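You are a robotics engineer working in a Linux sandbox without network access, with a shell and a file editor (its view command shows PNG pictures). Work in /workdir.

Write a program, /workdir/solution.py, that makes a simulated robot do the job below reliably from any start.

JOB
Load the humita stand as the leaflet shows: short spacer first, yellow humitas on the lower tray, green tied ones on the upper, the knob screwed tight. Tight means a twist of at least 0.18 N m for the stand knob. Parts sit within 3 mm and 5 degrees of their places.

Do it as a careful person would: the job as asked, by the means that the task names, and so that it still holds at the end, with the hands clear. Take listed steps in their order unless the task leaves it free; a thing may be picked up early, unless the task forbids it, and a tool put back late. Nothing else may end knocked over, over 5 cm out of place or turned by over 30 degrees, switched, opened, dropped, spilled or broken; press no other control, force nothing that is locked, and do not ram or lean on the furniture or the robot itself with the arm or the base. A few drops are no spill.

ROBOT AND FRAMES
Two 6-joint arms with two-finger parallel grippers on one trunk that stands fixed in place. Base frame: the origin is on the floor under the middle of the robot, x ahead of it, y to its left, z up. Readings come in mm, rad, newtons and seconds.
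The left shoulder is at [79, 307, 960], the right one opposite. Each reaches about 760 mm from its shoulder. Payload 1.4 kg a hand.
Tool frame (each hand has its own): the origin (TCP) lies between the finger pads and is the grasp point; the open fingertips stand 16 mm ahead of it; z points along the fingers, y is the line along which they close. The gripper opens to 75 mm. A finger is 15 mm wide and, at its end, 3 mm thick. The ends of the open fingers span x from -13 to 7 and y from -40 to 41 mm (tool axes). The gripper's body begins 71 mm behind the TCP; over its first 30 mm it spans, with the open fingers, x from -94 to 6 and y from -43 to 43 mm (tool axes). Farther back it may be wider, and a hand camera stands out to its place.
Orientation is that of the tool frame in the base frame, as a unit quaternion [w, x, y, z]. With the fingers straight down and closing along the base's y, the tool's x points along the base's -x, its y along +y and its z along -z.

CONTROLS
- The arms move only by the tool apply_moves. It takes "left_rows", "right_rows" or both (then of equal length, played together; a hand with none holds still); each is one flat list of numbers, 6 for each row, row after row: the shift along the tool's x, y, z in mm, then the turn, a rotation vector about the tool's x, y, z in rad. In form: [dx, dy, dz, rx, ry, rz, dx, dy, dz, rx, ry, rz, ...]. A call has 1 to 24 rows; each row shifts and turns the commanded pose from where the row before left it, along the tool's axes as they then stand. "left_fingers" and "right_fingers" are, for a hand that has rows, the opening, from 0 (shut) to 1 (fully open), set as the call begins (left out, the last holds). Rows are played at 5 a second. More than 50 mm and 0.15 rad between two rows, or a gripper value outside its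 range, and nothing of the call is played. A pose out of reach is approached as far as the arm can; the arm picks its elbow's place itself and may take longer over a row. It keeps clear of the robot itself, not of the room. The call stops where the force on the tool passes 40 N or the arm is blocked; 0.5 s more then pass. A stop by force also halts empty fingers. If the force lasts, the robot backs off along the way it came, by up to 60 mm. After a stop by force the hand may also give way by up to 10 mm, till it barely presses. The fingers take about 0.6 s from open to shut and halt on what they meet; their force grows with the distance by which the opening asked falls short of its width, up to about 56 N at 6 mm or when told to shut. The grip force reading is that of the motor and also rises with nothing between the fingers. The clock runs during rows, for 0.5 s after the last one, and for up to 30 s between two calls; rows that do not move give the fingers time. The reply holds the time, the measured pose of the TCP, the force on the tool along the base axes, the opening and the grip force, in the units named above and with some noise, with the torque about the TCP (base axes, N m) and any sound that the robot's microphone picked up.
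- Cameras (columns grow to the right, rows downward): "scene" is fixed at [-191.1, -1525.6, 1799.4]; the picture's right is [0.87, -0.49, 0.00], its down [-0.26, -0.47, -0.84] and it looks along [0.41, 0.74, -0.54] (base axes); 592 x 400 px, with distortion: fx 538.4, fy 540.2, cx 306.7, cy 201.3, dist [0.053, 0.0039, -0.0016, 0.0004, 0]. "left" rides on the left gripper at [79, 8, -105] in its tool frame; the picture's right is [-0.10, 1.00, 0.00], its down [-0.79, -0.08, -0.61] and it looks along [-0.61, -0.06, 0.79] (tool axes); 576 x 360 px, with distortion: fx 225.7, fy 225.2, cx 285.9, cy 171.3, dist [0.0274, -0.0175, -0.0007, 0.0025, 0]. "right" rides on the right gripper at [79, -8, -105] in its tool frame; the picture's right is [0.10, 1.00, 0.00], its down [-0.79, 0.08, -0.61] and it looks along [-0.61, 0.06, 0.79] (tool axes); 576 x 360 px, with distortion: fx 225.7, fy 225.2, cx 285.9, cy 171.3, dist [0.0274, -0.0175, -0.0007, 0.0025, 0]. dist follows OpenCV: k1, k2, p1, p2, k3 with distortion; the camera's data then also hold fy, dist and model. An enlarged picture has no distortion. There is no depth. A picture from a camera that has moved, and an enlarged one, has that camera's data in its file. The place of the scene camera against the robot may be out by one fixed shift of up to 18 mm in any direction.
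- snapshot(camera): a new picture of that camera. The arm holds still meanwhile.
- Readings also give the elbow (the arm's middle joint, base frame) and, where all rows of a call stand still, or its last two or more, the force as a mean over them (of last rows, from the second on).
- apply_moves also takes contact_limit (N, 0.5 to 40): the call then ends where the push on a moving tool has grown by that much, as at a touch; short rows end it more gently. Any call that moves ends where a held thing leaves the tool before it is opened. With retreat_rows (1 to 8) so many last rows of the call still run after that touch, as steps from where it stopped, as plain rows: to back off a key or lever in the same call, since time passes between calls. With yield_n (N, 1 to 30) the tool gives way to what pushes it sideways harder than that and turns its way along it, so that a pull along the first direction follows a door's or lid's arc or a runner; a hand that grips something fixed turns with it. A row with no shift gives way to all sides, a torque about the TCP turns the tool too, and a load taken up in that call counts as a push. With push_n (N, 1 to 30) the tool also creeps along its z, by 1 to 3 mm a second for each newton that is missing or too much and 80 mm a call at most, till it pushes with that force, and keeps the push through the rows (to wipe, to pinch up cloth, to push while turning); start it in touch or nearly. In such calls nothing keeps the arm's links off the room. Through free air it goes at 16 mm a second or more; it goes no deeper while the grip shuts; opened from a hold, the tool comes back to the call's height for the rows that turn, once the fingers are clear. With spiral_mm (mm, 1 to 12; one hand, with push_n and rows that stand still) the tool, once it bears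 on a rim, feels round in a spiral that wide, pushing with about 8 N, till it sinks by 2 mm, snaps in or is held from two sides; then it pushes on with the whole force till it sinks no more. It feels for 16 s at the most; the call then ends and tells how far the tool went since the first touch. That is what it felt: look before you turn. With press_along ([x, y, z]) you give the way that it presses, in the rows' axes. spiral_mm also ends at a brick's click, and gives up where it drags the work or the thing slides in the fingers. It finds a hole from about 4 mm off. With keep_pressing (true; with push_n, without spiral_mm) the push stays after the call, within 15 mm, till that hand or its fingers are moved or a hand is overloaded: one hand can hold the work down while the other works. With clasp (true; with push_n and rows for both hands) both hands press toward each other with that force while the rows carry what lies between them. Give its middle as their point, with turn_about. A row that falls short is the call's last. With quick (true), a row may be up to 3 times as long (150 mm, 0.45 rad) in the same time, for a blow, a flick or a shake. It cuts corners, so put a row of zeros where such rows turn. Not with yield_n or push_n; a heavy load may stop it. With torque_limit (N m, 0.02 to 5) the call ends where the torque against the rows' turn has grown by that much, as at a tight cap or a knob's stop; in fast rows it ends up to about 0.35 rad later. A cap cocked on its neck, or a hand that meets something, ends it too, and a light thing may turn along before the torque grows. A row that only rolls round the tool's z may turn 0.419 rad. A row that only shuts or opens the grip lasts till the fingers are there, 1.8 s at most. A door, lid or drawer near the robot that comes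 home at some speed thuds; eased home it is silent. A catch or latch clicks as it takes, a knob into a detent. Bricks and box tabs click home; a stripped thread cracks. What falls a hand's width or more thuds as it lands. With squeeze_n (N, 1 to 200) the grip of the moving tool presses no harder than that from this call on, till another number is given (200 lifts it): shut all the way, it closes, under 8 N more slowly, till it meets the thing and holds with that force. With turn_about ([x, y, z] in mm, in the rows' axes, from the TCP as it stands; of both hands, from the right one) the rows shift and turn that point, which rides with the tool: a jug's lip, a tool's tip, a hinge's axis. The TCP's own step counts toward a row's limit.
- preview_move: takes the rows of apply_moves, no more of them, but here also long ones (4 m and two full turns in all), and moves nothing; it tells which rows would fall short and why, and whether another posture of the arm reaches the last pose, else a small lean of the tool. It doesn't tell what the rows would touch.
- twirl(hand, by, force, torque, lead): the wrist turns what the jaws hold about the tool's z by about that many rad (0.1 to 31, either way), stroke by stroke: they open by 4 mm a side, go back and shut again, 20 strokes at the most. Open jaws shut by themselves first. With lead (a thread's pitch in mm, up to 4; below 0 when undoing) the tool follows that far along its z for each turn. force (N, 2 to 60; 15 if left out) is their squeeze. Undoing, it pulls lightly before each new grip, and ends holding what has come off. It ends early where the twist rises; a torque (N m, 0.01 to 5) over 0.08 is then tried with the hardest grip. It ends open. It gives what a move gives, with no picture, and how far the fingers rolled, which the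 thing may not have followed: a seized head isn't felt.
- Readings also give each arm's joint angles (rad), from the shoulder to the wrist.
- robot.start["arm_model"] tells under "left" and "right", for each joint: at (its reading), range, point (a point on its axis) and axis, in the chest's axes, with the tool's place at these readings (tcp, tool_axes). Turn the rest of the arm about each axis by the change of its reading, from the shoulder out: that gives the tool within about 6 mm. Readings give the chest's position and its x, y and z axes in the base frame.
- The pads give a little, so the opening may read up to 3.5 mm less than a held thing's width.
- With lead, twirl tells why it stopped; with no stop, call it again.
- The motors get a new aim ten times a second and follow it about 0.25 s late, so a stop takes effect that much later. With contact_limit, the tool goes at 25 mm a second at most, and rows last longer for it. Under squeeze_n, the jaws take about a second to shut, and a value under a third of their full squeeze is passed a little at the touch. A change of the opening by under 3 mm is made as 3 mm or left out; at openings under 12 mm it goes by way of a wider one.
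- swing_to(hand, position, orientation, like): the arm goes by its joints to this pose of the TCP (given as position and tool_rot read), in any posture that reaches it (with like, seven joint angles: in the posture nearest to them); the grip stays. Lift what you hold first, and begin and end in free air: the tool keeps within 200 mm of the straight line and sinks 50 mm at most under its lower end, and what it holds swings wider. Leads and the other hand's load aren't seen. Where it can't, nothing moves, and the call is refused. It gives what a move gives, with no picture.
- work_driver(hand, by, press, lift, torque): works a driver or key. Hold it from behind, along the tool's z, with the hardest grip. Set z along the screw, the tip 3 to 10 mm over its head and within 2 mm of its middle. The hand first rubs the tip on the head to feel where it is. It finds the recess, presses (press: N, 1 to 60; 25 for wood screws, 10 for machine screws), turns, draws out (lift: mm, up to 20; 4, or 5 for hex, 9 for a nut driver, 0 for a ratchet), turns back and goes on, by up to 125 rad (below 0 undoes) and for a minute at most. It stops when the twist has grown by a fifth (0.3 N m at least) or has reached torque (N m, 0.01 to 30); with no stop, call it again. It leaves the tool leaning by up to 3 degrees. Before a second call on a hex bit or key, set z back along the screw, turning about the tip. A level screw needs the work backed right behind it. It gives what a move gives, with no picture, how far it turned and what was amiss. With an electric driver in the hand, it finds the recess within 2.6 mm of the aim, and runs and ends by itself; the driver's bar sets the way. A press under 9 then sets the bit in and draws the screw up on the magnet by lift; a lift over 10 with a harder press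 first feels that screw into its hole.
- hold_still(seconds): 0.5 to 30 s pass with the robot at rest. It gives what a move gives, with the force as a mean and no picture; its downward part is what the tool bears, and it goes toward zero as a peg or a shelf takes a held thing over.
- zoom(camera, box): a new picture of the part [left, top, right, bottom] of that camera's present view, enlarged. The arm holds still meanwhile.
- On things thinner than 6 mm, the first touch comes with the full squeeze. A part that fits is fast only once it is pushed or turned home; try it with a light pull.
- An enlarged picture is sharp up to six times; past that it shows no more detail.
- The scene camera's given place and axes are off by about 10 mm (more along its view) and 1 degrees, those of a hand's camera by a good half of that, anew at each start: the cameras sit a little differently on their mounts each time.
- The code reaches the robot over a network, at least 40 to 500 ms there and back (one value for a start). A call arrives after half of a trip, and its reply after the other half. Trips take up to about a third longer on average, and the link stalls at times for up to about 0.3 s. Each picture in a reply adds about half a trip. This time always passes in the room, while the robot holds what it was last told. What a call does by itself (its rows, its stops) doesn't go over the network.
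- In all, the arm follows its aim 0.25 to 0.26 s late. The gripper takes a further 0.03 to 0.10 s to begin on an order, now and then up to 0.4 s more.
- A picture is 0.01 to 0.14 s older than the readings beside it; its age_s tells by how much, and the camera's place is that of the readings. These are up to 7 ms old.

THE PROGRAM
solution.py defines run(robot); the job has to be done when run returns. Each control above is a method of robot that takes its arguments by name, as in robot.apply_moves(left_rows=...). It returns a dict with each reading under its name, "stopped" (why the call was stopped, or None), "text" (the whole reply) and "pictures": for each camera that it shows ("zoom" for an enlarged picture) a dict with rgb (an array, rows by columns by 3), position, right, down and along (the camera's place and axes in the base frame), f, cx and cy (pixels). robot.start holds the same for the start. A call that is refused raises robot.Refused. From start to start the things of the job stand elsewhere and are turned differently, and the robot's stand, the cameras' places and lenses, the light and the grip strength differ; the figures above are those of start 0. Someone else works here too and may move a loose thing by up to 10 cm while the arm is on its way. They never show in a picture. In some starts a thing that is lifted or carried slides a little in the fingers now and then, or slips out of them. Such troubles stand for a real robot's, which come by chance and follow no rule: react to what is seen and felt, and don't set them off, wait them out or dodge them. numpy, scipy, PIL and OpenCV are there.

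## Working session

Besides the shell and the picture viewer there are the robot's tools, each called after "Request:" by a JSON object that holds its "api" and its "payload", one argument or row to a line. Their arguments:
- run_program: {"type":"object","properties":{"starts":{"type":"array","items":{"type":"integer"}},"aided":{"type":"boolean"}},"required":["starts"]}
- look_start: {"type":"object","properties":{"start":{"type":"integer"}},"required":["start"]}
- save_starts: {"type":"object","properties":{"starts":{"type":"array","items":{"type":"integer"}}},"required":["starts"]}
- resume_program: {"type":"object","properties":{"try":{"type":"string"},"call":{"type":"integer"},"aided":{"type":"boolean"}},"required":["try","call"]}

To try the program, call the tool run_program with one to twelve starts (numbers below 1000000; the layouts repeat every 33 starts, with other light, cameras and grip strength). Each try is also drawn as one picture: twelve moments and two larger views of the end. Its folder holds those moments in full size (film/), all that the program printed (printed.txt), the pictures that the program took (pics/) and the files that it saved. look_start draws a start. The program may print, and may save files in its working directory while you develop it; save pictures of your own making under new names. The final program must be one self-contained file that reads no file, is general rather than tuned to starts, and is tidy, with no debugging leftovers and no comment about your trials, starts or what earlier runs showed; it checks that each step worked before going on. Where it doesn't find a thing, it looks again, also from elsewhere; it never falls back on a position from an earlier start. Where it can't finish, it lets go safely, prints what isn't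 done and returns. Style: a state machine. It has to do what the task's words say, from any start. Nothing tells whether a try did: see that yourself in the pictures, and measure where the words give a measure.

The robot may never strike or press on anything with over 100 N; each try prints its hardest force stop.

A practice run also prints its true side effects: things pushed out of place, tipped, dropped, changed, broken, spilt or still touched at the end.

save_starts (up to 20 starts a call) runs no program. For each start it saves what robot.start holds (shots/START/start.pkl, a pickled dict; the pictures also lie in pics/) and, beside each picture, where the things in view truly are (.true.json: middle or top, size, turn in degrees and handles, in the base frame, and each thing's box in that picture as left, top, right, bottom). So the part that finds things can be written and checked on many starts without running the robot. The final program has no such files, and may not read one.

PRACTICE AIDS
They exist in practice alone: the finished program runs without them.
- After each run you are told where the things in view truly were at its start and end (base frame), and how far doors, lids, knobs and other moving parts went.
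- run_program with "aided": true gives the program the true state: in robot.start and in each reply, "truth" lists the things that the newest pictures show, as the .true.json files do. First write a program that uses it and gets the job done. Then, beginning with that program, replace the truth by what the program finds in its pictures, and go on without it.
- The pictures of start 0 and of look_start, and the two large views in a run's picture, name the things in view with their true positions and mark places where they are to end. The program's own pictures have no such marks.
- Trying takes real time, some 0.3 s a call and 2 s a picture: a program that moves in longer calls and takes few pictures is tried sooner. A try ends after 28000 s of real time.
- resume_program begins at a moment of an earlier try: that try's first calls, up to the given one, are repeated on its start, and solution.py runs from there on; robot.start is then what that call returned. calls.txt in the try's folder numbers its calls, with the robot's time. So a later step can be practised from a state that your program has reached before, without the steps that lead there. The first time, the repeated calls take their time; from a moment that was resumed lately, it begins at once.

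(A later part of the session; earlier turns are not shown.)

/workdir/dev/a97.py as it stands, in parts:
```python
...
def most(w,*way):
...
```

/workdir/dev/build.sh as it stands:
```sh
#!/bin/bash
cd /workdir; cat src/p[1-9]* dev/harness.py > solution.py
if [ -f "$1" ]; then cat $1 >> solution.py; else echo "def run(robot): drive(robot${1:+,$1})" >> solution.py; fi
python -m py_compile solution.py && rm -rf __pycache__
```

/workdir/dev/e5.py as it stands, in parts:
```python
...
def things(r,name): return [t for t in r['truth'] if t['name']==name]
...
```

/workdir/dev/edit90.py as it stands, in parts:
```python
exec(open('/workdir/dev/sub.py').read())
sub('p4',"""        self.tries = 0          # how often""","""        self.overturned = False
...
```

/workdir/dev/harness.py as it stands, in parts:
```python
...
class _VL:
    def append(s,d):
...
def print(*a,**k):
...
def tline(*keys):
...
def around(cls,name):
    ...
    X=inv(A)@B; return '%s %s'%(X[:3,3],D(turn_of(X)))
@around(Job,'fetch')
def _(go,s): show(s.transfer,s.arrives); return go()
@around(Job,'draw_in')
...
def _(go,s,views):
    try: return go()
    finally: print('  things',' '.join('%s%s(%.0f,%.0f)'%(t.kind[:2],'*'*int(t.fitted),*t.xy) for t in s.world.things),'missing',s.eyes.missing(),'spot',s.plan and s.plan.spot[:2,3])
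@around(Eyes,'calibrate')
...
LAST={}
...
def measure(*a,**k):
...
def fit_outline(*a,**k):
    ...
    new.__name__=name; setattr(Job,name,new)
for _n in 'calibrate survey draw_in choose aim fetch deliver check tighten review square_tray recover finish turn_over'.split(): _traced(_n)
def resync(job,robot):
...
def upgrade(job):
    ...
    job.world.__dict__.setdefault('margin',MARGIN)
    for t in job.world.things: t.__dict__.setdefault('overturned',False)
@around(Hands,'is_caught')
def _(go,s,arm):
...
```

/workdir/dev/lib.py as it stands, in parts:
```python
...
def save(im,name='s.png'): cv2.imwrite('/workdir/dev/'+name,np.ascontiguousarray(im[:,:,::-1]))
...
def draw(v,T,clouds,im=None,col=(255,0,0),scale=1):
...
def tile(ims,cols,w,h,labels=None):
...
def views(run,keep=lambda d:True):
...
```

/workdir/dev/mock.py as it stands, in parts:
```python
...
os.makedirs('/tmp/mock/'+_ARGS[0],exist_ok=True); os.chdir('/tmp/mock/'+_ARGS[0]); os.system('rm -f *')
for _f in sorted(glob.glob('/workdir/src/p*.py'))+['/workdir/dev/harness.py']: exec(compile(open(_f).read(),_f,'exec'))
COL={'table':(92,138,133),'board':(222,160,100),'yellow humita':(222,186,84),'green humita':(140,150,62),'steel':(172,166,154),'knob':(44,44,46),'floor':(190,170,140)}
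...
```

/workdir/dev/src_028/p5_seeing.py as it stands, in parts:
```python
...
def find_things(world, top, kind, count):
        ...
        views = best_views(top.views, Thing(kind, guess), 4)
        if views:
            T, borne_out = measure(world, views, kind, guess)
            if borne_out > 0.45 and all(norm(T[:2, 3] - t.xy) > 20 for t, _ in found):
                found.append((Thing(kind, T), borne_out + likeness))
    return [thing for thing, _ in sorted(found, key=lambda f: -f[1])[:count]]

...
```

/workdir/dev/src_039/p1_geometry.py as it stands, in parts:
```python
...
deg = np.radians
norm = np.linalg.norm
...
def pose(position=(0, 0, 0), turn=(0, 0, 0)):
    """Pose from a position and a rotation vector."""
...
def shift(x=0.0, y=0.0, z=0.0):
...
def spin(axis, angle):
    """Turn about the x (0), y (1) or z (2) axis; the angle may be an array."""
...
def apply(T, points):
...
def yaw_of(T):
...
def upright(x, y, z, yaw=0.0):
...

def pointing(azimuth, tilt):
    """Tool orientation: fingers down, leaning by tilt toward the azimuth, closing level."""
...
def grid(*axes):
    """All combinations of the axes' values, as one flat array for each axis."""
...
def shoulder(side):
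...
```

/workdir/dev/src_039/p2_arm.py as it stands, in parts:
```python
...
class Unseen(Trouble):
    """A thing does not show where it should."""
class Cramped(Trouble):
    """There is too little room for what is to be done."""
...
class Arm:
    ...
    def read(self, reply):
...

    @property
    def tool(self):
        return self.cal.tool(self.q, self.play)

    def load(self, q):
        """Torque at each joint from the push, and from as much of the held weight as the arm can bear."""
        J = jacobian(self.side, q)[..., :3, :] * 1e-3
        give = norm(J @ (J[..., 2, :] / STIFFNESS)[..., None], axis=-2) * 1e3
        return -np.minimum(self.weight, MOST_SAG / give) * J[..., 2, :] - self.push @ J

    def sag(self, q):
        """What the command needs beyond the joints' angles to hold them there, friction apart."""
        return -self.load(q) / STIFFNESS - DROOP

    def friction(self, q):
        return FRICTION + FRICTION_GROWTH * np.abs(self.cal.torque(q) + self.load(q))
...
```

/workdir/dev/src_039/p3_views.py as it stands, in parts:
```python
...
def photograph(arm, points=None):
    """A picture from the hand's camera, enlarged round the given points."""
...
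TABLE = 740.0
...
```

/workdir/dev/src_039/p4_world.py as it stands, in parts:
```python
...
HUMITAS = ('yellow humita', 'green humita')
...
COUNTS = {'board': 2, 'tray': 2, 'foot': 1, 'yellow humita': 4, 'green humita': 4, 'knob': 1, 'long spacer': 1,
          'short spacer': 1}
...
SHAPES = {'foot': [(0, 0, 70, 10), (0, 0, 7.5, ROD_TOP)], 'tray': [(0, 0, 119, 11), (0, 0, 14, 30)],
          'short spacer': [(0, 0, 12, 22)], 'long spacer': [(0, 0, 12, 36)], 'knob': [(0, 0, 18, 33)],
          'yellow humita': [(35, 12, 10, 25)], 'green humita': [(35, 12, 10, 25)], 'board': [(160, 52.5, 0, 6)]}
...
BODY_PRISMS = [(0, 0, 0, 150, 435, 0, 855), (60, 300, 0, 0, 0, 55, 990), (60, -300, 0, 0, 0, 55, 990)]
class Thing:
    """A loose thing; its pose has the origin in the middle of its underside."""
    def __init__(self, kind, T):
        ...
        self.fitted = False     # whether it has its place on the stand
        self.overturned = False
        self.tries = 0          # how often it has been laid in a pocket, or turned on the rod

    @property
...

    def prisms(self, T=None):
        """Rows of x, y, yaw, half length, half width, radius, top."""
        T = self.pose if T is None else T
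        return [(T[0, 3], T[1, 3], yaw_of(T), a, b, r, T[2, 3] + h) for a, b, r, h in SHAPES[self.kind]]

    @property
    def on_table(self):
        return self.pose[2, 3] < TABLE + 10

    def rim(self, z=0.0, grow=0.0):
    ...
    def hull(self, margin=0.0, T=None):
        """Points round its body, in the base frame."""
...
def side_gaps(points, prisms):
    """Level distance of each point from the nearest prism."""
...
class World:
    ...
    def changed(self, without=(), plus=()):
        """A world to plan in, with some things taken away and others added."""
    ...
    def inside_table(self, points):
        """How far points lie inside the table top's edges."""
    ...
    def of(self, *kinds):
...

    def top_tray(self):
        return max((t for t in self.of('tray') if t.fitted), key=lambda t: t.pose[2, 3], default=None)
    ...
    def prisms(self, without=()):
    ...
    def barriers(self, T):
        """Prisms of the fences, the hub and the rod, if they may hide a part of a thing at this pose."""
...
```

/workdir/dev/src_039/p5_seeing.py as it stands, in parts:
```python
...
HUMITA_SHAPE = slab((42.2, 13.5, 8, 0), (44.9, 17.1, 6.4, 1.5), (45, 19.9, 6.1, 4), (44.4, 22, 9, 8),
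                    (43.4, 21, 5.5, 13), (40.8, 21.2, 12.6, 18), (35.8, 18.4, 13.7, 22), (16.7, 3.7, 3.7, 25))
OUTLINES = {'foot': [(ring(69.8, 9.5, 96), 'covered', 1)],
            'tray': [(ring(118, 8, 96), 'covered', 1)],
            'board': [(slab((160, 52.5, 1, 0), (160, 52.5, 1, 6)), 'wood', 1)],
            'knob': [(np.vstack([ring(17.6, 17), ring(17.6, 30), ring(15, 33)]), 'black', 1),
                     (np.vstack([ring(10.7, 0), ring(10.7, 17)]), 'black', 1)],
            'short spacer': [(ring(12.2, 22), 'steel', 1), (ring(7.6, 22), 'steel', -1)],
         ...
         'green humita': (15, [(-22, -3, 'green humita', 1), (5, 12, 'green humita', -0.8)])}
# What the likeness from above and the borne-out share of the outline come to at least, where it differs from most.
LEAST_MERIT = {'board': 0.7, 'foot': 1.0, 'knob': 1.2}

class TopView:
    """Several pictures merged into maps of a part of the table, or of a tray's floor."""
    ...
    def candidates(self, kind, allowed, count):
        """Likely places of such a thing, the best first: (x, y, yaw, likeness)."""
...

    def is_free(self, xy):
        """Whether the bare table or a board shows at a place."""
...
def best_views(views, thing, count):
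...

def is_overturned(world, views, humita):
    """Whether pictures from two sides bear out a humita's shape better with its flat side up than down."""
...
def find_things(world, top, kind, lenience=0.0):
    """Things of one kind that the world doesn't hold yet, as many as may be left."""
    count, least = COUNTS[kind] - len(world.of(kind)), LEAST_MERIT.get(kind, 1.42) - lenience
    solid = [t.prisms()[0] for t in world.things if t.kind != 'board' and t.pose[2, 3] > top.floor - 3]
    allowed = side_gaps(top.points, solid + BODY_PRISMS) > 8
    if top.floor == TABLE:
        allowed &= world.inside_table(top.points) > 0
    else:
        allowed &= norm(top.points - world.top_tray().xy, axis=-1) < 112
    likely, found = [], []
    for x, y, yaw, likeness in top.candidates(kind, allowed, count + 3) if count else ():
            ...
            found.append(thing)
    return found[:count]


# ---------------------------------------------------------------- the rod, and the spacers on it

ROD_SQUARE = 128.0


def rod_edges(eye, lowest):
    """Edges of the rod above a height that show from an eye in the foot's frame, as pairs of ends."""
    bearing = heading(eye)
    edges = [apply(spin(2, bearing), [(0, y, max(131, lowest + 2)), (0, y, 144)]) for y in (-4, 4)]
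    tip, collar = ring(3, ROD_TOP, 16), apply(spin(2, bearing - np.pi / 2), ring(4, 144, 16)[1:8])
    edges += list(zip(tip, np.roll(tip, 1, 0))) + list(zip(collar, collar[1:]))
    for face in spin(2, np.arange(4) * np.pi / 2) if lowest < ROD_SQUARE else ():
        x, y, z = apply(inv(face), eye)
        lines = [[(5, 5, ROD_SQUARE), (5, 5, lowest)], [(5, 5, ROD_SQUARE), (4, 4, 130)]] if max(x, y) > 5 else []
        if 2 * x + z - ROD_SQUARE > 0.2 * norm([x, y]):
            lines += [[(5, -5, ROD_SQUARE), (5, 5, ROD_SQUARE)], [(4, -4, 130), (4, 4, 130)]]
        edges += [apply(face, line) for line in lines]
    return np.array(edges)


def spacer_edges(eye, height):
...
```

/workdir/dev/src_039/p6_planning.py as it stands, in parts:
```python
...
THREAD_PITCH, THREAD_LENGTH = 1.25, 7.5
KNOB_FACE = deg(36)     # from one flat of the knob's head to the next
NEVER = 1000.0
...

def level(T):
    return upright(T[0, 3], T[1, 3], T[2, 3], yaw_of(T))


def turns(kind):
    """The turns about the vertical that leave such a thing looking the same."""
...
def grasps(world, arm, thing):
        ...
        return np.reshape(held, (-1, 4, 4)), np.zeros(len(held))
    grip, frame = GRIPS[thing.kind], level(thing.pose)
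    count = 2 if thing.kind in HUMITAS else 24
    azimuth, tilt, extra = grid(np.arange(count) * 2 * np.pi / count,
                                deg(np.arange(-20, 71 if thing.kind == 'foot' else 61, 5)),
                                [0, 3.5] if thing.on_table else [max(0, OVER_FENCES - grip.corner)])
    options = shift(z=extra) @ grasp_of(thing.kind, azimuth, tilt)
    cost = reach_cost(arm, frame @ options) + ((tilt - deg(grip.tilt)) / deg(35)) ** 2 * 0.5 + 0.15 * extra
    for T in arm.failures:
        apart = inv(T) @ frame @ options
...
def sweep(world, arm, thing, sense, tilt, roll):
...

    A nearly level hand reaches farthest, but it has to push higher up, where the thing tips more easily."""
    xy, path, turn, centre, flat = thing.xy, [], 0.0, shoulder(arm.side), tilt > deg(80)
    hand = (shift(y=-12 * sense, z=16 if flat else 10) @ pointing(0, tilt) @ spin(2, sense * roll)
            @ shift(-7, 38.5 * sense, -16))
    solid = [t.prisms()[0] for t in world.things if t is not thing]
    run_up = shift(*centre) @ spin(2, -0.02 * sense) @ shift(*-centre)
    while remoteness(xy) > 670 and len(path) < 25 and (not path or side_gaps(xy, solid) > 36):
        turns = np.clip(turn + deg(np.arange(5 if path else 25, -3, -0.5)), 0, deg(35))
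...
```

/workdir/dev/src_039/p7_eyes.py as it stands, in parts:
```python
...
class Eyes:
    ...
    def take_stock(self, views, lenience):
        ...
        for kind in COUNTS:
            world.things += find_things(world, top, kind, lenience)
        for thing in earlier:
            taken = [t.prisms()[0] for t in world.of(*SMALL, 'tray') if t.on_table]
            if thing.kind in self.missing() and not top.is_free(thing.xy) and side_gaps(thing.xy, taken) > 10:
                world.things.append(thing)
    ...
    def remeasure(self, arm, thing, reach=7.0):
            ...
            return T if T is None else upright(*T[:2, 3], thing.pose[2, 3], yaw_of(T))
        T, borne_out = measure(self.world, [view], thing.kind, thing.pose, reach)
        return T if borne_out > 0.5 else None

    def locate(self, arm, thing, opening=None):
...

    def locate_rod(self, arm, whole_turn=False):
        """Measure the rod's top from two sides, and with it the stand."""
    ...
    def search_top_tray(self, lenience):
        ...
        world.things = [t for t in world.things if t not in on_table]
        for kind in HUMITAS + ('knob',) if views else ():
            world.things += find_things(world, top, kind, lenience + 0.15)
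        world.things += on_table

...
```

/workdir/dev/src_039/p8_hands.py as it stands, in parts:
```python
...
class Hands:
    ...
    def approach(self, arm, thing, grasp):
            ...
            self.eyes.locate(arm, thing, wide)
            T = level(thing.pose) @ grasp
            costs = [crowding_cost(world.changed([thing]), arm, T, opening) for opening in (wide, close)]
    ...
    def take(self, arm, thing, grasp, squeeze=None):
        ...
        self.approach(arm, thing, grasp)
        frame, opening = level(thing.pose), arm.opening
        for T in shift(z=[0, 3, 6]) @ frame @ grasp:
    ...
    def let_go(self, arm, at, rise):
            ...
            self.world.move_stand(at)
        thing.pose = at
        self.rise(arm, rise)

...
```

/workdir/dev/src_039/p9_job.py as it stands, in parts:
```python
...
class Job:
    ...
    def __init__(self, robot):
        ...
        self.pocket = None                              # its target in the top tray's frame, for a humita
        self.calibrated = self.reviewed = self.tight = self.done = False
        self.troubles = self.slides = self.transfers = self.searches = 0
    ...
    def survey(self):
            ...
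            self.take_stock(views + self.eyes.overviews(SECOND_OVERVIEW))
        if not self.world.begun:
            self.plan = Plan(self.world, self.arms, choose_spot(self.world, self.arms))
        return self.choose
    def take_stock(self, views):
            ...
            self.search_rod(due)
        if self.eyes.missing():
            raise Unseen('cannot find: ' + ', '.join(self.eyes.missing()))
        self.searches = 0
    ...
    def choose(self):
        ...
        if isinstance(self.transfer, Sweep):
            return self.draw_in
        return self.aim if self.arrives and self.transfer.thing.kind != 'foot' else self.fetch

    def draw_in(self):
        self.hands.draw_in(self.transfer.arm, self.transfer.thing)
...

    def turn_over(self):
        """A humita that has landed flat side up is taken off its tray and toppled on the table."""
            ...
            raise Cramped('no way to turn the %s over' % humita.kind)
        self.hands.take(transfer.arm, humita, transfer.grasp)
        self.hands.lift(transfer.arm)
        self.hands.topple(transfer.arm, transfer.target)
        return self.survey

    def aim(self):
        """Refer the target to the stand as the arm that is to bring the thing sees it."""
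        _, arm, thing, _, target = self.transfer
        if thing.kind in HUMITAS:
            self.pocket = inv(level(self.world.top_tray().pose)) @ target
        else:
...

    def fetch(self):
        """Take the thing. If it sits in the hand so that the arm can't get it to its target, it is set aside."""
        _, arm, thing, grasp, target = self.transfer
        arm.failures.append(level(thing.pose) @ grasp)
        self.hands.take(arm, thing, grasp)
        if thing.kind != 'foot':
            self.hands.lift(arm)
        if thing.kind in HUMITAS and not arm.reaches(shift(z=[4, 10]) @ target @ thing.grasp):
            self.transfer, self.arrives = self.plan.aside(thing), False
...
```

View /workdir/dev/s.png

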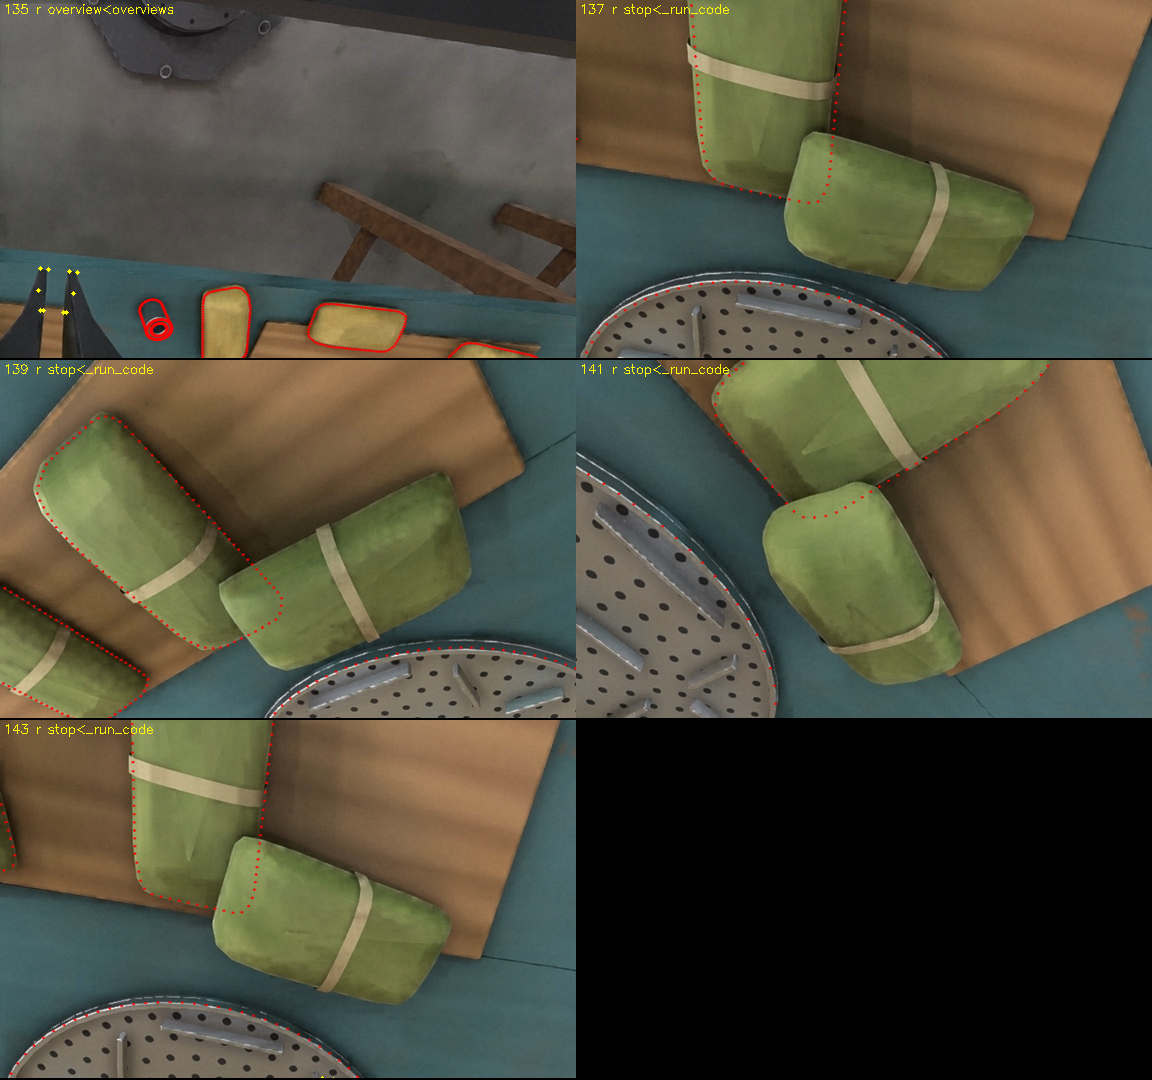

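```bash
cd /workdir; cat dev/sub.py; cat > dev/b1.py <<'E'
exec(open('/workdir/dev/lib.py').read())
V=views('040_start129',lambda d:d['n']>79)
S=[v for v in V if v.who[0]=='overview']; N=[v for v in V if v.who[0]!='overview']
w=N[-1].world; w.corners=np.array([(300,-760),(1000,-760),(1000,760),(300,760.)])
print([ (t['name'],t['centre'],t['yaw'],t.get('tilt')) for t in N[-1].truth if 'sweet' in t['name']])
def show(T): return '%s ypr %s'%(apply(T,(0,0,12.5))-(0,0,740),np.degrees(Rotation.from_matrix(T[:3,:3]).as_euler('ZYX')))
def free(vs,kind,T):
    for reach in (9.,5.,3.): T,b,vis=fit_outline(vs,OUTLINES[kind],T,[10,10,8,.2,.2,.2],reach)
    return T,b,vis
kind='green humita'
for sub in (S[:16],S):
    top=TopView(sub,(150,-780),(960,780))
    allowed=side_gaps(top.points,[t.prisms()[0] for t in w.of(kind)])>0
    for x,y,yaw,like in top.candidates(kind,allowed,3):
        g=upright(x,y,TABLE,yaw); vs=best_views(sub,Thing(kind,g),4)
        T,b=measure(w,vs,kind,g); print(x,y,np.degrees(yaw),like,'flat',show(T),b)
        for z,p,r in [(10,0,0),(20,0,0),(12,15,0),(12,-15,0),(12,0,20),(12,0,-20)]:
            t0=time.time(); T,b,vis=free(vs,kind,g@shift(z=z)@spin(1,deg(p))@spin(0,deg(r))); print('   ',z,p,r,show(T),'%.2f %.2f %.2fs'%(b,vis,time.time()-t0))
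        if like>.5: best=T
for vs in (N,N[1:3],N[:2],N[:1]):
    T,b,vis=free(vs,kind,best); print(show(T),b,vis)
T,b,vis=free(N,kind,best)
save(tile([draw(v,T,[HUMITA_SHAPE]) for v in N],2,576,360))
for t in w.of(*HUMITAS):
    vs=best_views(S[:16],t,4); T,b=measure(w,vs,t.kind,t.pose); T2,b2,_=free(vs,t.kind,t.pose@shift(z=10)); print(show(T),'%.2f'%b,show(T2),'%.2f'%b2)
E
python dev/b1.py
```

```text
def sub(f,a,b,n=1):
    import glob
    f=glob.glob('/workdir/src/'+f+'*')[0]
    s=open(f).read(); assert a in s,(f,a); open(f,'w').write(s.replace(a,b) if n==0 else s.replace(a,b,n))
[('sweet humita', [511.0, -273.0, 769.0], -105.0, 15), ('sweet humita', [468.0, -328.0, 758.0], -5.0, 0), ('sweet humita', [468.0, -423.0, 758.0], -176.0, 0), ('sweet humita', [436.0, -540.0, 756.0], -165.0, 9), ('sweet humita board', [468.0, -366.0, 743.0], -91.0, 0)]
510.0 -276.0 90.00000250447816 0.7857541441917419 flat [ 506.7  -277.14   20.15] ypr [85.68 -2.02 -1.26] 0.9346733668341709
    10 0 0 [ 501.04 -276.18   28.79] ypr [76.36 11.31 -3.93] 1.00 0.84 0.04s
    20 0 0 [ 501.05 -276.18   28.79] ypr [76.36 11.31 -3.93] 1.00 0.84 0.04s
    12 15 0 [ 501.05 -276.18   28.79] ypr [76.36 11.31 -3.93] 1.00 0.84 0.04s
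    12 -15 0 [ 501.04 -276.18   28.79] ypr [76.36 11.31 -3.93] 1.00 0.84 0.04s
    12 0 20 [ 501.04 -276.18   28.79] ypr [76.36 11.31 -3.93] 1.00 0.84 0.04s
    12 0 -20 [ 501.05 -276.18   28.79] ypr [76.36 11.31 -3.93] 1.00 0.84 0.05s
412.0 -428.0 0.0 0.42232412099838257 flat [ 417.75 -427.83   18.34] ypr [ 1.87 -0.02  0.45] 0.39655172413793105
    10 0 0 [ 417.68 -428.17   17.35] ypr [ 2.73 -2.36 -0.25] 0.40 0.82 0.03s
    20 0 0 [ 417.69 -428.15   17.42] ypr [ 2.65 -2.19 -0.14] 0.40 0.82 0.03s
    12 15 0 [ 417.73 -428.11   17.51] ypr [ 2.51 -1.79  0.25] 0.40 0.82 0.03s
    12 -15 0 [ 415.99 -428.45   15.9 ] ypr [ 3.4  -6.06 -0.47] 0.37 0.81 0.03s
    12 0 20 [ 417.67 -428.21   17.33] ypr [ 2.71 -2.18  0.61] 0.39 0.82 0.03s
    12 0 -20 [ 417.68 -428.13   17.44] ypr [ 2.68 -2.27 -0.68] 0.40 0.82 0.03s
602.0 696.0 50.0000002530119 0.4133002758026123 flat [608.89 710.22  12.51] ypr [45.02 -0.01  0.01] 0.21014492753623187
    10 0 0 [600.48 702.38  23.02] ypr [45.61  3.03  9.15] 0.22 0.98 0.03s
    20 0 0 [596.32 698.5   27.67] ypr [45.57  3.81  9.38] 0.23 0.98 0.02s
    12 15 0 [598.61 700.67  25.05] ypr [45.56  3.34  8.22] 0.23 0.98 0.02s
    12 -15 0 [599.98 701.95  23.51] ypr [45.59  3.07  8.14] 0.23 0.98 0.02s
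    12 0 20 [601.89 701.62  24.33] ypr [44.95  4.09 32.25] 0.25 0.98 0.02s
    12 0 -20 [600.18 697.67  20.84] ypr [ 55.2    5.84 -27.26] 0.21 1.00 0.02s
510.0 -274.0 90.00000250447816 0.7728089690208435 flat [ 507.16 -274.44   19.46] ypr [83.2   1.4  -0.78] 0.8958333333333334
    10 0 0 [ 501.   -276.24   28.86] ypr [76.76 10.81 -2.23] 1.00 0.84 0.04s
    20 0 0 [ 501.   -276.24   28.86] ypr [76.76 10.81 -2.23] 1.00 0.84 0.04s
    12 15 0 [ 501.   -276.24   28.86] ypr [76.76 10.81 -2.23] 1.00 0.84 0.04s
    12 -15 0 [ 501.   -276.24   28.86] ypr [76.76 10.81 -2.23] 1.00 0.84 0.04s
    12 0 20 [ 501.   -276.24   28.86] ypr [76.76 10.81 -2.22] 1.00 0.84 0.04s
    12 0 -20 [ 501.   -276.24   28.86] ypr [76.76 10.81 -2.23] 1.00 0.84 0.04s
444.0 -560.0 79.99999767274336 0.41854211688041687 flat [ 444.99 -564.81   16.34] ypr [91.64 -5.34  6.01] 0.3482142857142857
    10 0 0 [ 449.13 -560.57    1.99] ypr [ 92.3 -28.3   6.1] 0.63 0.78 0.04s
    20 0 0 [ 449.37 -561.28    3.1 ] ypr [ 94.3  -26.23   4.28] 0.55 0.79 0.04s
    12 15 0 [ 449.34 -561.24    2.96] ypr [ 94.19 -26.45   4.25] 0.57 0.79 0.04s
    12 -15 0 [ 449.12 -560.55    1.99] ypr [ 92.34 -28.32   6.04] 0.62 0.78 0.04s
    12 0 20 [ 443.42 -563.8    11.27] ypr [ 80.94 -12.55  15.63] 0.41 0.77 0.04s
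    12 0 -20 [ 449.12 -560.56    1.99] ypr [ 92.33 -28.32   6.04] 0.63 0.78 0.04s
436.0 -450.0 100.0000005060238 0.4146976172924042 flat [ 434.46 -451.45   18.6 ] ypr [97.18 -0.12 -0.  ] 0.3592233009708738
    10 0 0 [ 433.09 -451.56   22.22] ypr [ 97.89  -1.9  -14.75] 0.38 0.75 0.04s
    20 0 0 [ 431.57 -451.09   24.96] ypr [ 95.85   1.85 -12.56] 0.38 0.75 0.04s
    12 15 0 [ 431.46 -451.1    24.97] ypr [ 95.69   1.81 -12.71] 0.37 0.75 0.03s
    12 -15 0 [ 434.14 -451.7    20.78] ypr [ 99.09  -3.45 -14.85] 0.40 0.75 0.04s
    12 0 20 [ 432.07 -451.2    24.3 ] ypr [ 96.52   1.05 -12.21] 0.38 0.75 0.05s
    12 0 -20 [ 433.58 -451.57   22.25] ypr [ 98.76  -1.79 -18.32] 0.39 0.74 0.05s
[ 500.14 -276.72   28.92] ypr [76.1  11.78 -2.38] 1.0 0.85
[ 499.69 -276.38   29.75] ypr [75.9  12.41 -0.98] 1.0 0.85
[ 499.46 -275.41   29.99] ypr [73.72 15.6  -1.31] 0.9918032786885246 0.8714285714285714
[ 497.85 -276.35   32.32] ypr [74.09 15.21  1.24] 1.0 0.8571428571428571
[534.74 421.04  11.95] ypr [148.41  -0.04   0.27] 1.00 [535.23 421.32  11.12] ypr [148.37   0.15   3.74] 1.00
[390.71  73.76  14.95] ypr [ 88.68   0.14 -11.44] 1.00 [390.64  73.8   14.63] ypr [ 88.97  -0.4  -17.08] 1.00
[409.7  -62.95  12.47] ypr [17.2  -0.24  0.06] 1.00 [409.7  -62.9   12.52] ypr [17.4  -0.97  1.19] 1.00
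[424.54 249.11  18.22] ypr [82.54 -0.   -0.22] 1.00 [424.38 249.29  17.68] ypr [82.66 -0.04 -6.6 ] 1.00
[ 424.63 -542.77   15.99] ypr [12.64 -1.6   2.93] 1.00 [ 421.7  -541.12   21.28] ypr [12.6  -2.02  8.1 ] 1.00
[ 458.22 -426.24   18.36] ypr [ 3.11 -0.21  0.01] 0.99 [ 458.2  -426.41   17.79] ypr [ 3.59 -1.83  1.64] 1.00
[ 458.13 -330.11   18.68] ypr [175.85   0.01  -0.11] 0.99 [ 457.7  -330.05   19.43] ypr [175.88   0.78  -4.52] 0.98
```

View /workdir/dev/s.png

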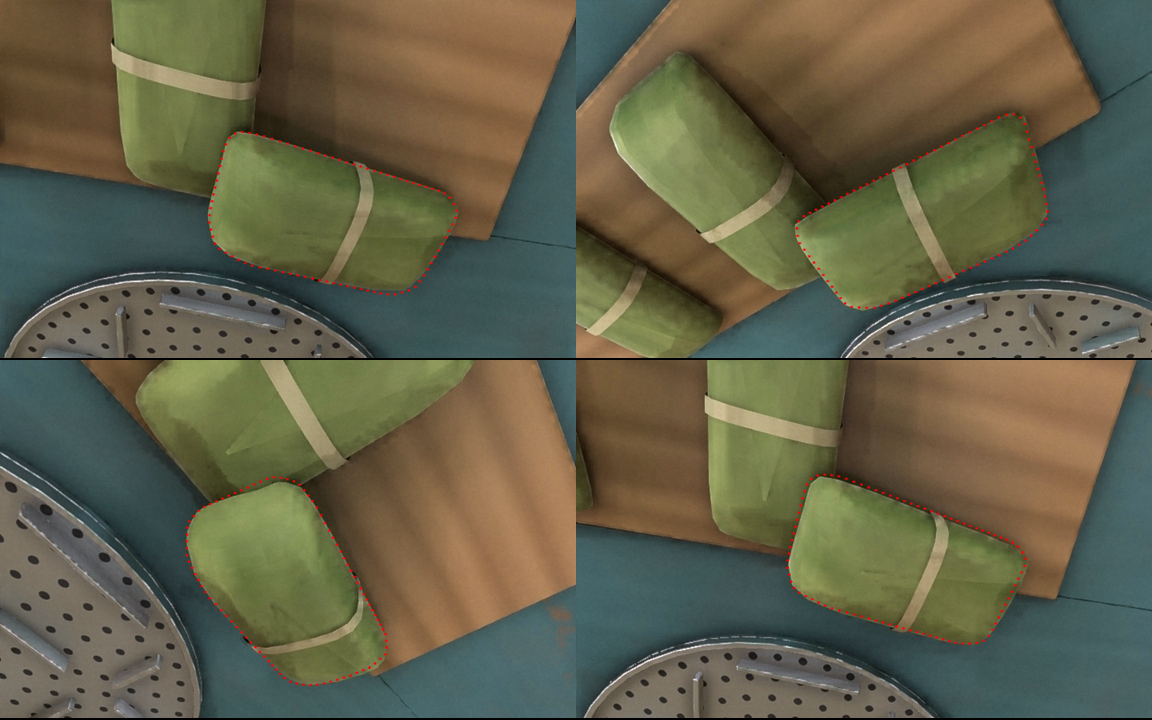

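```bash
cd /workdir; cat > /tmp/edit.py <<'E'
exec(open('/workdir/dev/sub.py').read())
# geometry
sub('p6','''def level(T):
    return upright(T[0, 3], T[1, 3], T[2, 3], yaw_of(T))


''','')
sub('p1','''def pointing(''','''def level(T):
    return upright(T[0, 3], T[1, 3], T[2, 3], yaw_of(T))


def pointing(''')
# things
sub('p4','''        self.overturned = False
''','''        self.overturned = False
        self.propped = False    # whether it has landed on another thing, and lies as that lets it
''')
sub('p4','''    def prisms(self, T=None):
        """Rows of x, y, yaw, half length, half width, radius, top."""
        T = self.pose if T is None else T
        return [(T[0, 3], T[1, 3], yaw_of(T), a, b, r, T[2, 3] + h) for a, b, r, h in SHAPES[self.kind]]

    @property
    def on_table(self):
        return self.pose[2, 3] < TABLE + 10
''','''    @property
    def frame(self):
        """The pose that its grasps refer to."""
        return self.pose if self.propped else level(self.pose)

    def prisms(self):
        """Rows of x, y, yaw, half length, half width, radius, top."""
        T = self.frame
        return [(T[0, 3], T[1, 3], yaw_of(T), a, b, r, T[2, 3] + h + a * abs(T[2, 0]) + b * abs(T[2, 1]))
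                for a, b, r, h in SHAPES[self.kind]]

    @property
    def on_table(self):
        return self.pose[2, 3] < TABLE + (36 if self.propped else 10)
''')
sub('p4','''    def top_tray(self):''','''    def top_of_pile(self):
        return max((t for t in self.things if t.propped), key=lambda t: t.pose[2, 3], default=None)

    def top_tray(self):''')
# seeing
sub('p5','''def is_overturned(''','''def measure_propped(world, views, kind, T):
    """The like for a humita that may lie aslant on anything; its height and slant take more than one picture."""
    spread = [10, 10, 8, 0.2, 0.2, 0.2] if len(views) > 1 else [10, 10, 0.5, 0.01, 0.01, 0.2]
    for reach in (9.0, 5.0, 3.0):
        T, borne_out, visible = fit_outline(views, OUTLINES[kind], T, spread, reach, world.barriers(T))
    return T, borne_out * min(1, visible / 0.3)


def is_overturned(''')
sub('p5','''    allowed = side_gaps(top.points, solid + BODY_PRISMS) > 8
    if top.floor == TABLE:
        allowed &= world.inside_table(top.points) > 0
    else:
        allowed &= norm(top.points - world.top_tray().xy, axis=-1) < 112
    likely''','''    allowed = top.bounds(world) & (side_gaps(top.points, solid) > 8)
    likely''')
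sub('p5','''    def is_free(self, xy):''','''    def bounds(self, world):
        """The cells that lie on the table, or on the tray."""
        if self.floor == TABLE:
            return (world.inside_table(self.points) > 0) & (side_gaps(self.points, BODY_PRISMS) > 8)
        return norm(self.points - world.top_tray().xy, axis=-1) < 112

    def is_free(self, xy):''')
sub('p5','''    count, least = COUNTS[kind] - len(world.of(kind)), LEAST_MERIT.get(kind, 1.42) - lenience''','''    count, least = COUNTS[kind] - len(world.of(kind)), LEAST_MERIT.get(kind, USUAL_MERIT) - lenience''')
sub('p5','''# What the likeness from above and the borne-out share of the outline come to at least, where it differs from most.
LEAST_MERIT''','''# What the likeness from above and the borne-out share of the outline come to at least: for most things, and others.
USUAL_MERIT = 1.42
LEAST_MERIT''')
sub('p5','''    return found[:count]
''','''    return found[:count]


def find_piles(world, top, lenience):
    """Add the humitas that overlap other things, and mark those as propped that lie higher than they should."""
    def here(*kinds):
        return [t for t in world.of(*kinds) if -8 < t.pose[2, 3] - top.floor < 34]

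    for humita in [t for t in here(*HUMITAS) if not t.fitted]:
        T, borne_out = measure_propped(world, best_views(top.views, humita, 4) or top.views, humita.kind, humita.pose)
        if borne_out > 0.7 and T[2, 3] > humita.pose[2, 3] + 8:
            humita.pose, humita.propped = T, True
    for kind in HUMITAS:
        allowed = top.bounds(world) & (side_gaps(top.points, [t.prisms()[0] for t in here(kind)]) > 0)
        for x, y, yaw, likeness in top.candidates(kind, allowed, COUNTS[kind] - len(world.of(kind))):
            humita = Thing(kind, upright(x, y, top.floor + 12, yaw))
            views = best_views(top.views, humita, 4) or top.views
            humita.pose, borne_out = measure_propped(world, views, kind, humita.pose)
            humita.propped = True
            if (likeness + borne_out > USUAL_MERIT - lenience and humita.pose[2, 3] > top.floor - 5
                    and all(norm((t.pose - humita.pose)[:3, 3]) > 15 for t in world.of(*HUMITAS))):
                world.things.append(humita)
''')
# planning
sub('p6','''    grip, frame = GRIPS[thing.kind], level(thing.pose)
    count = 2 if thing.kind in HUMITAS else 24
    azimuth, tilt, extra = grid(np.arange(count) * 2 * np.pi / count,
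                                deg(np.arange(-20, 71 if thing.kind == 'foot' else 61, 5)),
                                [0, 3.5] if thing.on_table else [max(0, OVER_FENCES - grip.corner)])
    options = shift(z=extra) @ grasp_of(thing.kind, azimuth, tilt)
    cost = reach_cost(arm, frame @ options) + ((tilt - deg(grip.tilt)) / deg(35)) ** 2 * 0.5 + 0.15 * extra
''','''    grip, frame = GRIPS[thing.kind], thing.frame
    count = 2 if thing.kind in HUMITAS else 24
    azimuth, tilt, extra, along = grid(np.arange(count) * 2 * np.pi / count,
                                       deg(np.arange(-20, 71 if thing.kind == 'foot' else 61, 5)),
                                       [0, 3.5] if thing.on_table else [max(0, OVER_FENCES - grip.corner)],
                                       [0, -9, 9, -18, 18] if thing.propped else [0])
    options = shift(x=along, z=extra) @ grasp_of(thing.kind, azimuth, tilt)
    cost = (reach_cost(arm, frame @ options) + ((tilt - deg(grip.tilt)) / deg(35)) ** 2 * 0.5 + 0.15 * extra
            + (along / 15) ** 2)
''')
sub('p6','''    A nearly level hand reaches farthest, but it has to push higher up, where the thing tips more easily."""
    xy, path, turn, centre, flat = thing.xy, [], 0.0, shoulder(arm.side), tilt > deg(80)
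    hand = (shift(y=-12 * sense, z=16 if flat else 10) @ pointing(0, tilt) @ spin(2, sense * roll)
            @ shift(-7, 38.5 * sense, -16))
''','''    A nearly level hand reaches farthest, but it has to push higher up, where the thing tips more easily.
    The knob is pushed by the flank of its head, since a finger that gets under the head tips it."""
    xy, path, turn, centre, flat = thing.xy, [], 0.0, shoulder(arm.side), tilt > deg(80)
    radius, height = SHAPES[thing.kind][0][2], KNOB_FLANK if thing.kind == 'knob' else 16 if flat else 10
    hand = (shift(y=-radius * sense, z=height) @ pointing(0, tilt) @ spin(2, sense * roll)
            @ shift(-7, 38.5 * sense, -16))
''')
sub('p6','''KNOB_FACE = ''','''KNOB_FLANK = 21.0       # a height at which the side of the knob's head is upright
KNOB_FACE = ''')
# eyes
sub('p7','''            world.things += find_things(world, top, kind, lenience)
        for thing in earlier:''','''            world.things += find_things(world, top, kind, lenience)
        if self.missing():
            find_piles(world, top, lenience)
        for thing in earlier:''')
sub('p7','''        T, borne_out = measure(self.world, [view], thing.kind, thing.pose, reach)
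        return T if borne_out > 0.5 else None
''','''        T, borne_out = (measure_propped(self.world, [view], thing.kind, thing.pose) if thing.propped
                        else measure(self.world, [view], thing.kind, thing.pose, reach))
        return T if borne_out > 0.5 else None
''')
sub('p7','''    def locate_rod(self''','''    def locate_propped(self, arm, humita):
        """Measure, from three sides, how a humita lies on other things."""
        views = []
        for turn, steep in ((-50, 45), (0, 60), (50, 45)):
            self.face(arm, apply(humita.pose, (0, 0, 12)), 220, steep, turn, [humita], 48)
            views.append(photograph(arm, humita.hull(20)))
        T, borne_out = measure_propped(self.world, views, humita.kind, humita.pose)
        if borne_out < 0.5:
            raise Unseen('the %s is not where it was' % humita.kind)
        humita.pose = T

    def locate_rod(self''')
sub('p7','''        for kind in HUMITAS + ('knob',) if views else ():
            world.things += find_things(world, top, kind, lenience + 0.15)
''','''        if views:
            for kind in HUMITAS + ('knob',):
                world.things += find_things(world, top, kind, lenience + 0.15)
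            find_piles(world, top, lenience)
''')
# hands
sub('p8','''            T = level(thing.pose) @ grasp''','''            T = thing.frame @ grasp''')
sub('p8','''        frame, opening = level(thing.pose), arm.opening''','''        frame, opening = thing.frame.copy(), arm.opening''')
sub('p8','''        thing.pose = at
        self.rise(arm, rise)''','''        thing.pose, thing.propped = at, False
        self.rise(arm, rise)''')
# job
sub('p9','''        self.calibrated = self.reviewed''','''        self.surveyed = False                           # whether nothing has been touched since the last survey
        self.calibrated = self.reviewed''')
sub('p9','''        if not self.world.begun:
            self.plan = Plan(''','''        if self.world.top_of_pile():
            return self.unpile
        self.surveyed = True
        if not self.world.begun:
            self.plan = Plan(''')
sub('p9','''        if self.eyes.missing():
            raise Unseen(''','''        if self.eyes.missing() and not self.world.top_of_pile():
            raise Unseen(''')
sub('p9','''            return self.draw_in
''','''            return self.draw_in
        if self.arrives and self.plan.due() == 'tray' and not self.world.top_tray() and not self.surveyed:
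            return self.survey      # the first tray would hide whatever has come to lie beside the foot
''')
sub('p9','''    def turn_over(self):''','''    def unpile(self):
        """A humita that has landed on another thing is laid on a free place, and what it hid is looked for."""
        world, humita = self.world, self.world.top_of_pile()
        self.transfers += 1
        if self.transfers > MOST_TRANSFERS:
            return self.finish
        self.eyes.locate_propped(self.cell.nearest_arm(humita.pose[:3, 3]), humita)
        transfer = set_aside(world, self.arms, humita, self.plan.keep_out(humita.kind) if self.plan else [],
                             lambda moved: grasp_cost(world.changed([humita]), self.arms, moved))
        if not transfer:
            raise Cramped('no way to take the %s off what it lies on' % humita.kind)
        self.take(transfer)
        self.hands.put(transfer.arm, transfer.target)
        transfer.arm.failures.pop()
        return self.survey

    def turn_over(self):''')
sub('p9','''        self.hands.take(transfer.arm, humita, transfer.grasp)
        self.hands.lift(transfer.arm)
        self.hands.topple(transfer.arm, transfer.target)
''','''        self.take(transfer)
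        self.hands.topple(transfer.arm, transfer.target)
        transfer.arm.failures.pop()
''')
sub('p9','''        _, arm, thing, grasp, target = self.transfer
        arm.failures.append(level(thing.pose) @ grasp)
        self.hands.take(arm, thing, grasp)
        if thing.kind != 'foot':
            self.hands.lift(arm)
''','''        _, arm, thing, _, target = self.transfer
        self.take(self.transfer)
''')
sub('p9','''    def fetch(self):''','''    def take(self, transfer):
        """Take and lift a thing. The grasp counts as a failure till the transfer has come to its end."""
        _, arm, thing, grasp, _ = transfer
        self.surveyed = False
        arm.failures.append(thing.frame @ grasp)
        self.hands.take(arm, thing, grasp)
        if thing.kind != 'foot':
            self.hands.lift(arm)

    def fetch(self):''')
E
python /tmp/edit.py; grep -n 'prisms([a-zA-Z]' src/* dev/harness.py dev/mock.py
python - <<'E'
s=open('/workdir/dev/harness.py').read()
s=s.replace("recover finish turn_over'","recover finish turn_over unpile'")
s=s.replace("    for t in job.world.things: t.__dict__.setdefault('overturned',False)\n","    for t in job.world.things: t.__dict__.setdefault('overturned',False); t.__dict__.setdefault('propped',False)\n    job.__dict__.setdefault('surveyed',False)\n")
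s=s.replace("@around(Job,'fetch')\ndef _(go,s): show(s.transfer,s.arrives); return go()","@around(Job,'take')\ndef _(go,s,t): show(t,s.arrives and t is s.transfer); return go()")
s=s.replace("'*'*int(t.fitted)","'*'*int(t.fitted)+'^%.0f'%(t.pose[2,3]-TABLE) if t.propped else '*'*int(t.fitted)")
s+='''
def ypr(T): return np.degrees(Rotation.from_matrix(T[:3,:3]).as_euler('ZYX'))
@around(Eyes,'locate_propped')
def _(go,s,arm,h):
    T=h.pose; go(); print('  propped',apply(T,(0,0,12.5)),ypr(T),'->',apply(h.pose,(0,0,12.5)),ypr(h.pose),LAST['fit'],tline(h.kind))
'''
open('/workdir/dev/harness.py','w').write(s)
E
dev/build.sh; grep -n 'sweep\|draw_in' runs/038_start103/log.txt runs/034_start70/log.txt | head; ls runs/038_start103 | tr '\n' ' '
```

```text
src/p4_world.py:41:    def prisms(self):
src/p4_world.py:214:    def prisms(self, without=()):
src/p4_world.py:224:        return sphere_gap(spheres, self.prisms(tuple(without) + (held,)))
runs/038_start103/log.txt:78:#### call 277 t=480 real 919 cpu 57 draw_in
runs/038_start103/log.txt:79:== sweep knob left [770.7  85.6] to [690.  -32.1] 25
runs/034_start70/log.txt:79:#### call 297 t=621 real 1071 cpu 54 draw_in
runs/034_start70/log.txt:80:== sweep knob left [770.4  84.7] to [700.5 -40.2] 25
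runs/034_start70/log.txt:103:#### call 369 t=769 real 1277 cpu 61 draw_in
runs/034_start70/log.txt:104:== sweep knob left [782.1 148.9] to [741.1 284.4] 25
runs/034_start70/log.txt:113:#### call 411 t=848 real 1385 cpu 65 draw_in
runs/034_start70/log.txt:114:== sweep knob left [775.4 268.4] to [713.9 166.9] 21
calls.txt ck_0000.pkl ck_0077.pkl ck_0102.pkl ck_0112.pkl ck_0121.pkl ck_0130.pkl ck_0139.pkl ck_0148.pkl ck_0156.pkl ck_0163.pkl ck_0174.pkl ck_0188.pkl ck_0205.pkl ck_0211.pkl ck_0242.pkl ck_0261.pkl ck_0277.pkl ck_0285.pkl ck_0316.pkl end_0316.pkl film film.png log.txt pics printed.txt solution.py views.pkl 
```

```bash
cd /workdir; diff <(cat dev/src_039/p*) <(cat src/p*) | grep -c '^[<>]'; sed -n 76,125p runs/034_start70/log.txt | cut -c1-260; sed -n 76,95p runs/038_start103/log.txt | cut -c1-260; cat dev/forced.py | head -40
```

```text
163
  sink 293 True 40 [-0.5 -0.7  1.5] [ 0.   0.1 -0.2]
  edges 297 [0.2 0.3 0. ] [ 0. -0.  0.] 0.37
#### call 297 t=621 real 1070 cpu 54 choose
#### call 297 t=621 real 1071 cpu 54 draw_in
== sweep knob left [770.4  84.7] to [700.5 -40.2] 25
  meas 299 [ 6.7 -5.4  0.1] [-0.1  0.  -0. ] 0.70
  anchor moved 301 [ 1.6 -0.7  3.2] dt 1.20
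#### call 306 t=646 real 1100 cpu 54 survey
  meas 333 [-0.2 -0.6  0. ] [-0. -0.  0.] 0.98
  edges 337 [ 0.3  0.8 -0.1] [ 0.  -0.  -0.7] 0.45
  things bo(466,175) bo(454,-298) fo*(533,-65) sh*(534,-64) tr(680,262) tr(676,-353) ye(471,-542) ye(425,310) ye(423,234) ye(425,146) gr(541,-480) gr(454,-420) gr(450,-334) gr(456,-257) kn(782,149) lo(543,-239) missing [] spot [533.3 -65. ]
#### call 337 t=697 real 1168 cpu 59 choose
  edges 342 [ 0.6 -0.6  0. ] [ 0.  -0.   0.7] 0.42
== tray left tilt 45 cost 0.0 from [680.  262.5 740.5] to [533.8 -65.5 776. ] yaw -14
  meas 344 [ 0.5  0.2 -0. ] [-0.1  0.8 -3.1] 188
  anchor moved 346 [-0.3  0.4 -1.4] dt 1.10
  meas 347 [-0.1  1.   0. ] [ 0.  0. -0.] 111
  gripped 352 26.20 54.30 [ 0.4 -0.1 -0.2] [-0.2 -0.7  0.2]
  inhand 354 [-0.1 -0.3 -0.7] [-0.1 -0.6 -0.2] 90 [] w 26.20 tilt [1]
  inhand 356 [-0.  0.  0.] [-0.  0. -0.] 88 [] w 26.20 tilt [2]
  sink 361 True 134 [-1.8  1.  -2.7] [0.2 0.4 0.3]
  sink 362 True 118 [-0.4  0.4 -0.3] [0.3 0.1 0. ]
  sink 363 True 95 [-0.3  0.1 -0.8] [ 0.3  0.1 -0.1]
  sink 364 True 70 [-0.1 -0.3 -0.3] [ 0.2  0.2 -0.2]
  sink 365 True 42 [ 0.2  0.3 -1. ] [ 0.2  0.2 -0.1]
  tray 369 [-0.5  0.   0.1] [-0.   0.1 -0.2] 182 z 36.1 tilt 0.1
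#### call 369 t=769 real 1276 cpu 60 choose
#### call 369 t=769 real 1277 cpu 61 draw_in
== sweep knob left [782.1 148.9] to [741.1 284.4] 25
  meas 371 [ 1.5 -2.6 -0.3] [ 0.  -0.1  0. ] 0.55
#### call 378 t=795 real 1311 cpu 61 survey
  tray 405 [-0.8  0.2 -0.6] [-0.  -0.   0.2] 187 z 35.6 tilt 0.1
  tray 407 [0.2 0.7 0.1] [-0. -0.  0.] 158 z 35.6 tilt 0.1
  tray 409 [-0.2 -0.2  0.4] [ 0.1  0.  -0.1] 187 z 36.0 tilt 0.0
  tray 411 [ 0.  -0.6 -1. ] [-0.2  0.   0. ] 150 z 34.9 tilt 0.2
  things bo(466,175) bo(454,-298) fo*(533,-65) sh*(533,-65) tr*(533,-65) tr(675,-353) ye(425,146) ye(426,310) ye(423,234) ye(471,-542) gr(454,-421) gr(541,-479) gr(450,-334) gr(456,-257) kn(775,268) lo(543,-239) missing [] spot [533.3 -65.4]
#### call 411 t=848 real 1384 cpu 65 choose
#### call 411 t=848 real 1385 cpu 65 draw_in
== sweep knob left [775.4 268.4] to [713.9 166.9] 21
  meas 414 [ 2.2  0.5 -0.2] [ 0.1 -0.1  0. ] 0.88
#### call 421 t=883 real 1433 cpu 66 survey
  tray 448 [0.2 0.2 0.2] [0.1 0.  0. ] 151 z 35.1 tilt 0.2
  tray 450 [-0.1 -0.   0.8] [ 0.1 -0.1 -0. ] 159 z 35.9 tilt 0.1
  tray 452 [ 0.1  0.3 -0. ] [ 0.1  0.  -0. ] 187 z 35.9 tilt 0.0
  tray 454 [-0.  -0.5 -0.6] [-0.2  0.   0. ] 152 z 35.3 tilt 0.2
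  things bo(466,175) bo(454,-298) fo*(533,-65) sh*(533,-65) tr*(533,-65) tr(675,-354) ye(471,-542) ye(425,146) ye(425,310) ye(423,234) gr(541,-479) gr(454,-420) gr(450,-334) gr(456,-256) kn(719,182) lo(543,-239) missing [] spot [532.5 -65.1]
#### call 454 t=935 real 1510 cpu 71 choose
== yellow humita right tilt 45 cost 0.8 from [ 470.9 -541.8  739.9] to [605.  -82.7 778.6] yaw -104
  meas 456 [-0.7  0.2 -0. ] [-0.   0.1 -0.2] 0.99
  meas 459 [-0.1  0.5 -0.1] [-0.1  0.3  0.1] 1.00
  edges 277 [-1.3  0.4 -0. ] [ 0. -0. -0.] 0.35
#### call 277 t=480 real 919 cpu 56 choose
#### call 277 t=480 real 919 cpu 57 draw_in
== sweep knob left [770.7  85.6] to [690.  -32.1] 25
  meas 279 [-2.6 -3.9 -0.7] [0.1 0.  0. ] 0.86
#### call 285 t=503 real 957 cpu 57 survey
  meas 312 [ 0.2 -0.7  0.2] [ 0.  -0.1  0. ] 0.98
  edges 316 [ 0.7  0.6 -0.1] [-0.  -0.  -0.8] 0.40
  things bo(466,177) bo(456,-296) fo*(526,-46) sh*(526,-46) tr(675,-353) tr(679,263) ye(542,-479) ye(424,318) ye(424,153) ye(422,242) gr(455,-524) gr(455,-420) gr(451,-334) gr(456,-256) kn(697,-29) lo(544,-238) missing [] spot [525.4 -46.1]
#### call 316 t=539 real 1016 cpu 62 choose
#### end call 316 t=539 real 1016 done False troubles 1
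@around(Job,'check_humita')
def _(go,s,arm,h):
    go(); n=sum(t.fitted for t in s.world.of(h.kind))
    if h.fitted and h.tries==1 and n==(4 if h.kind[0]=='y' else 2): h.fitted=False; print('  FORCED')
```

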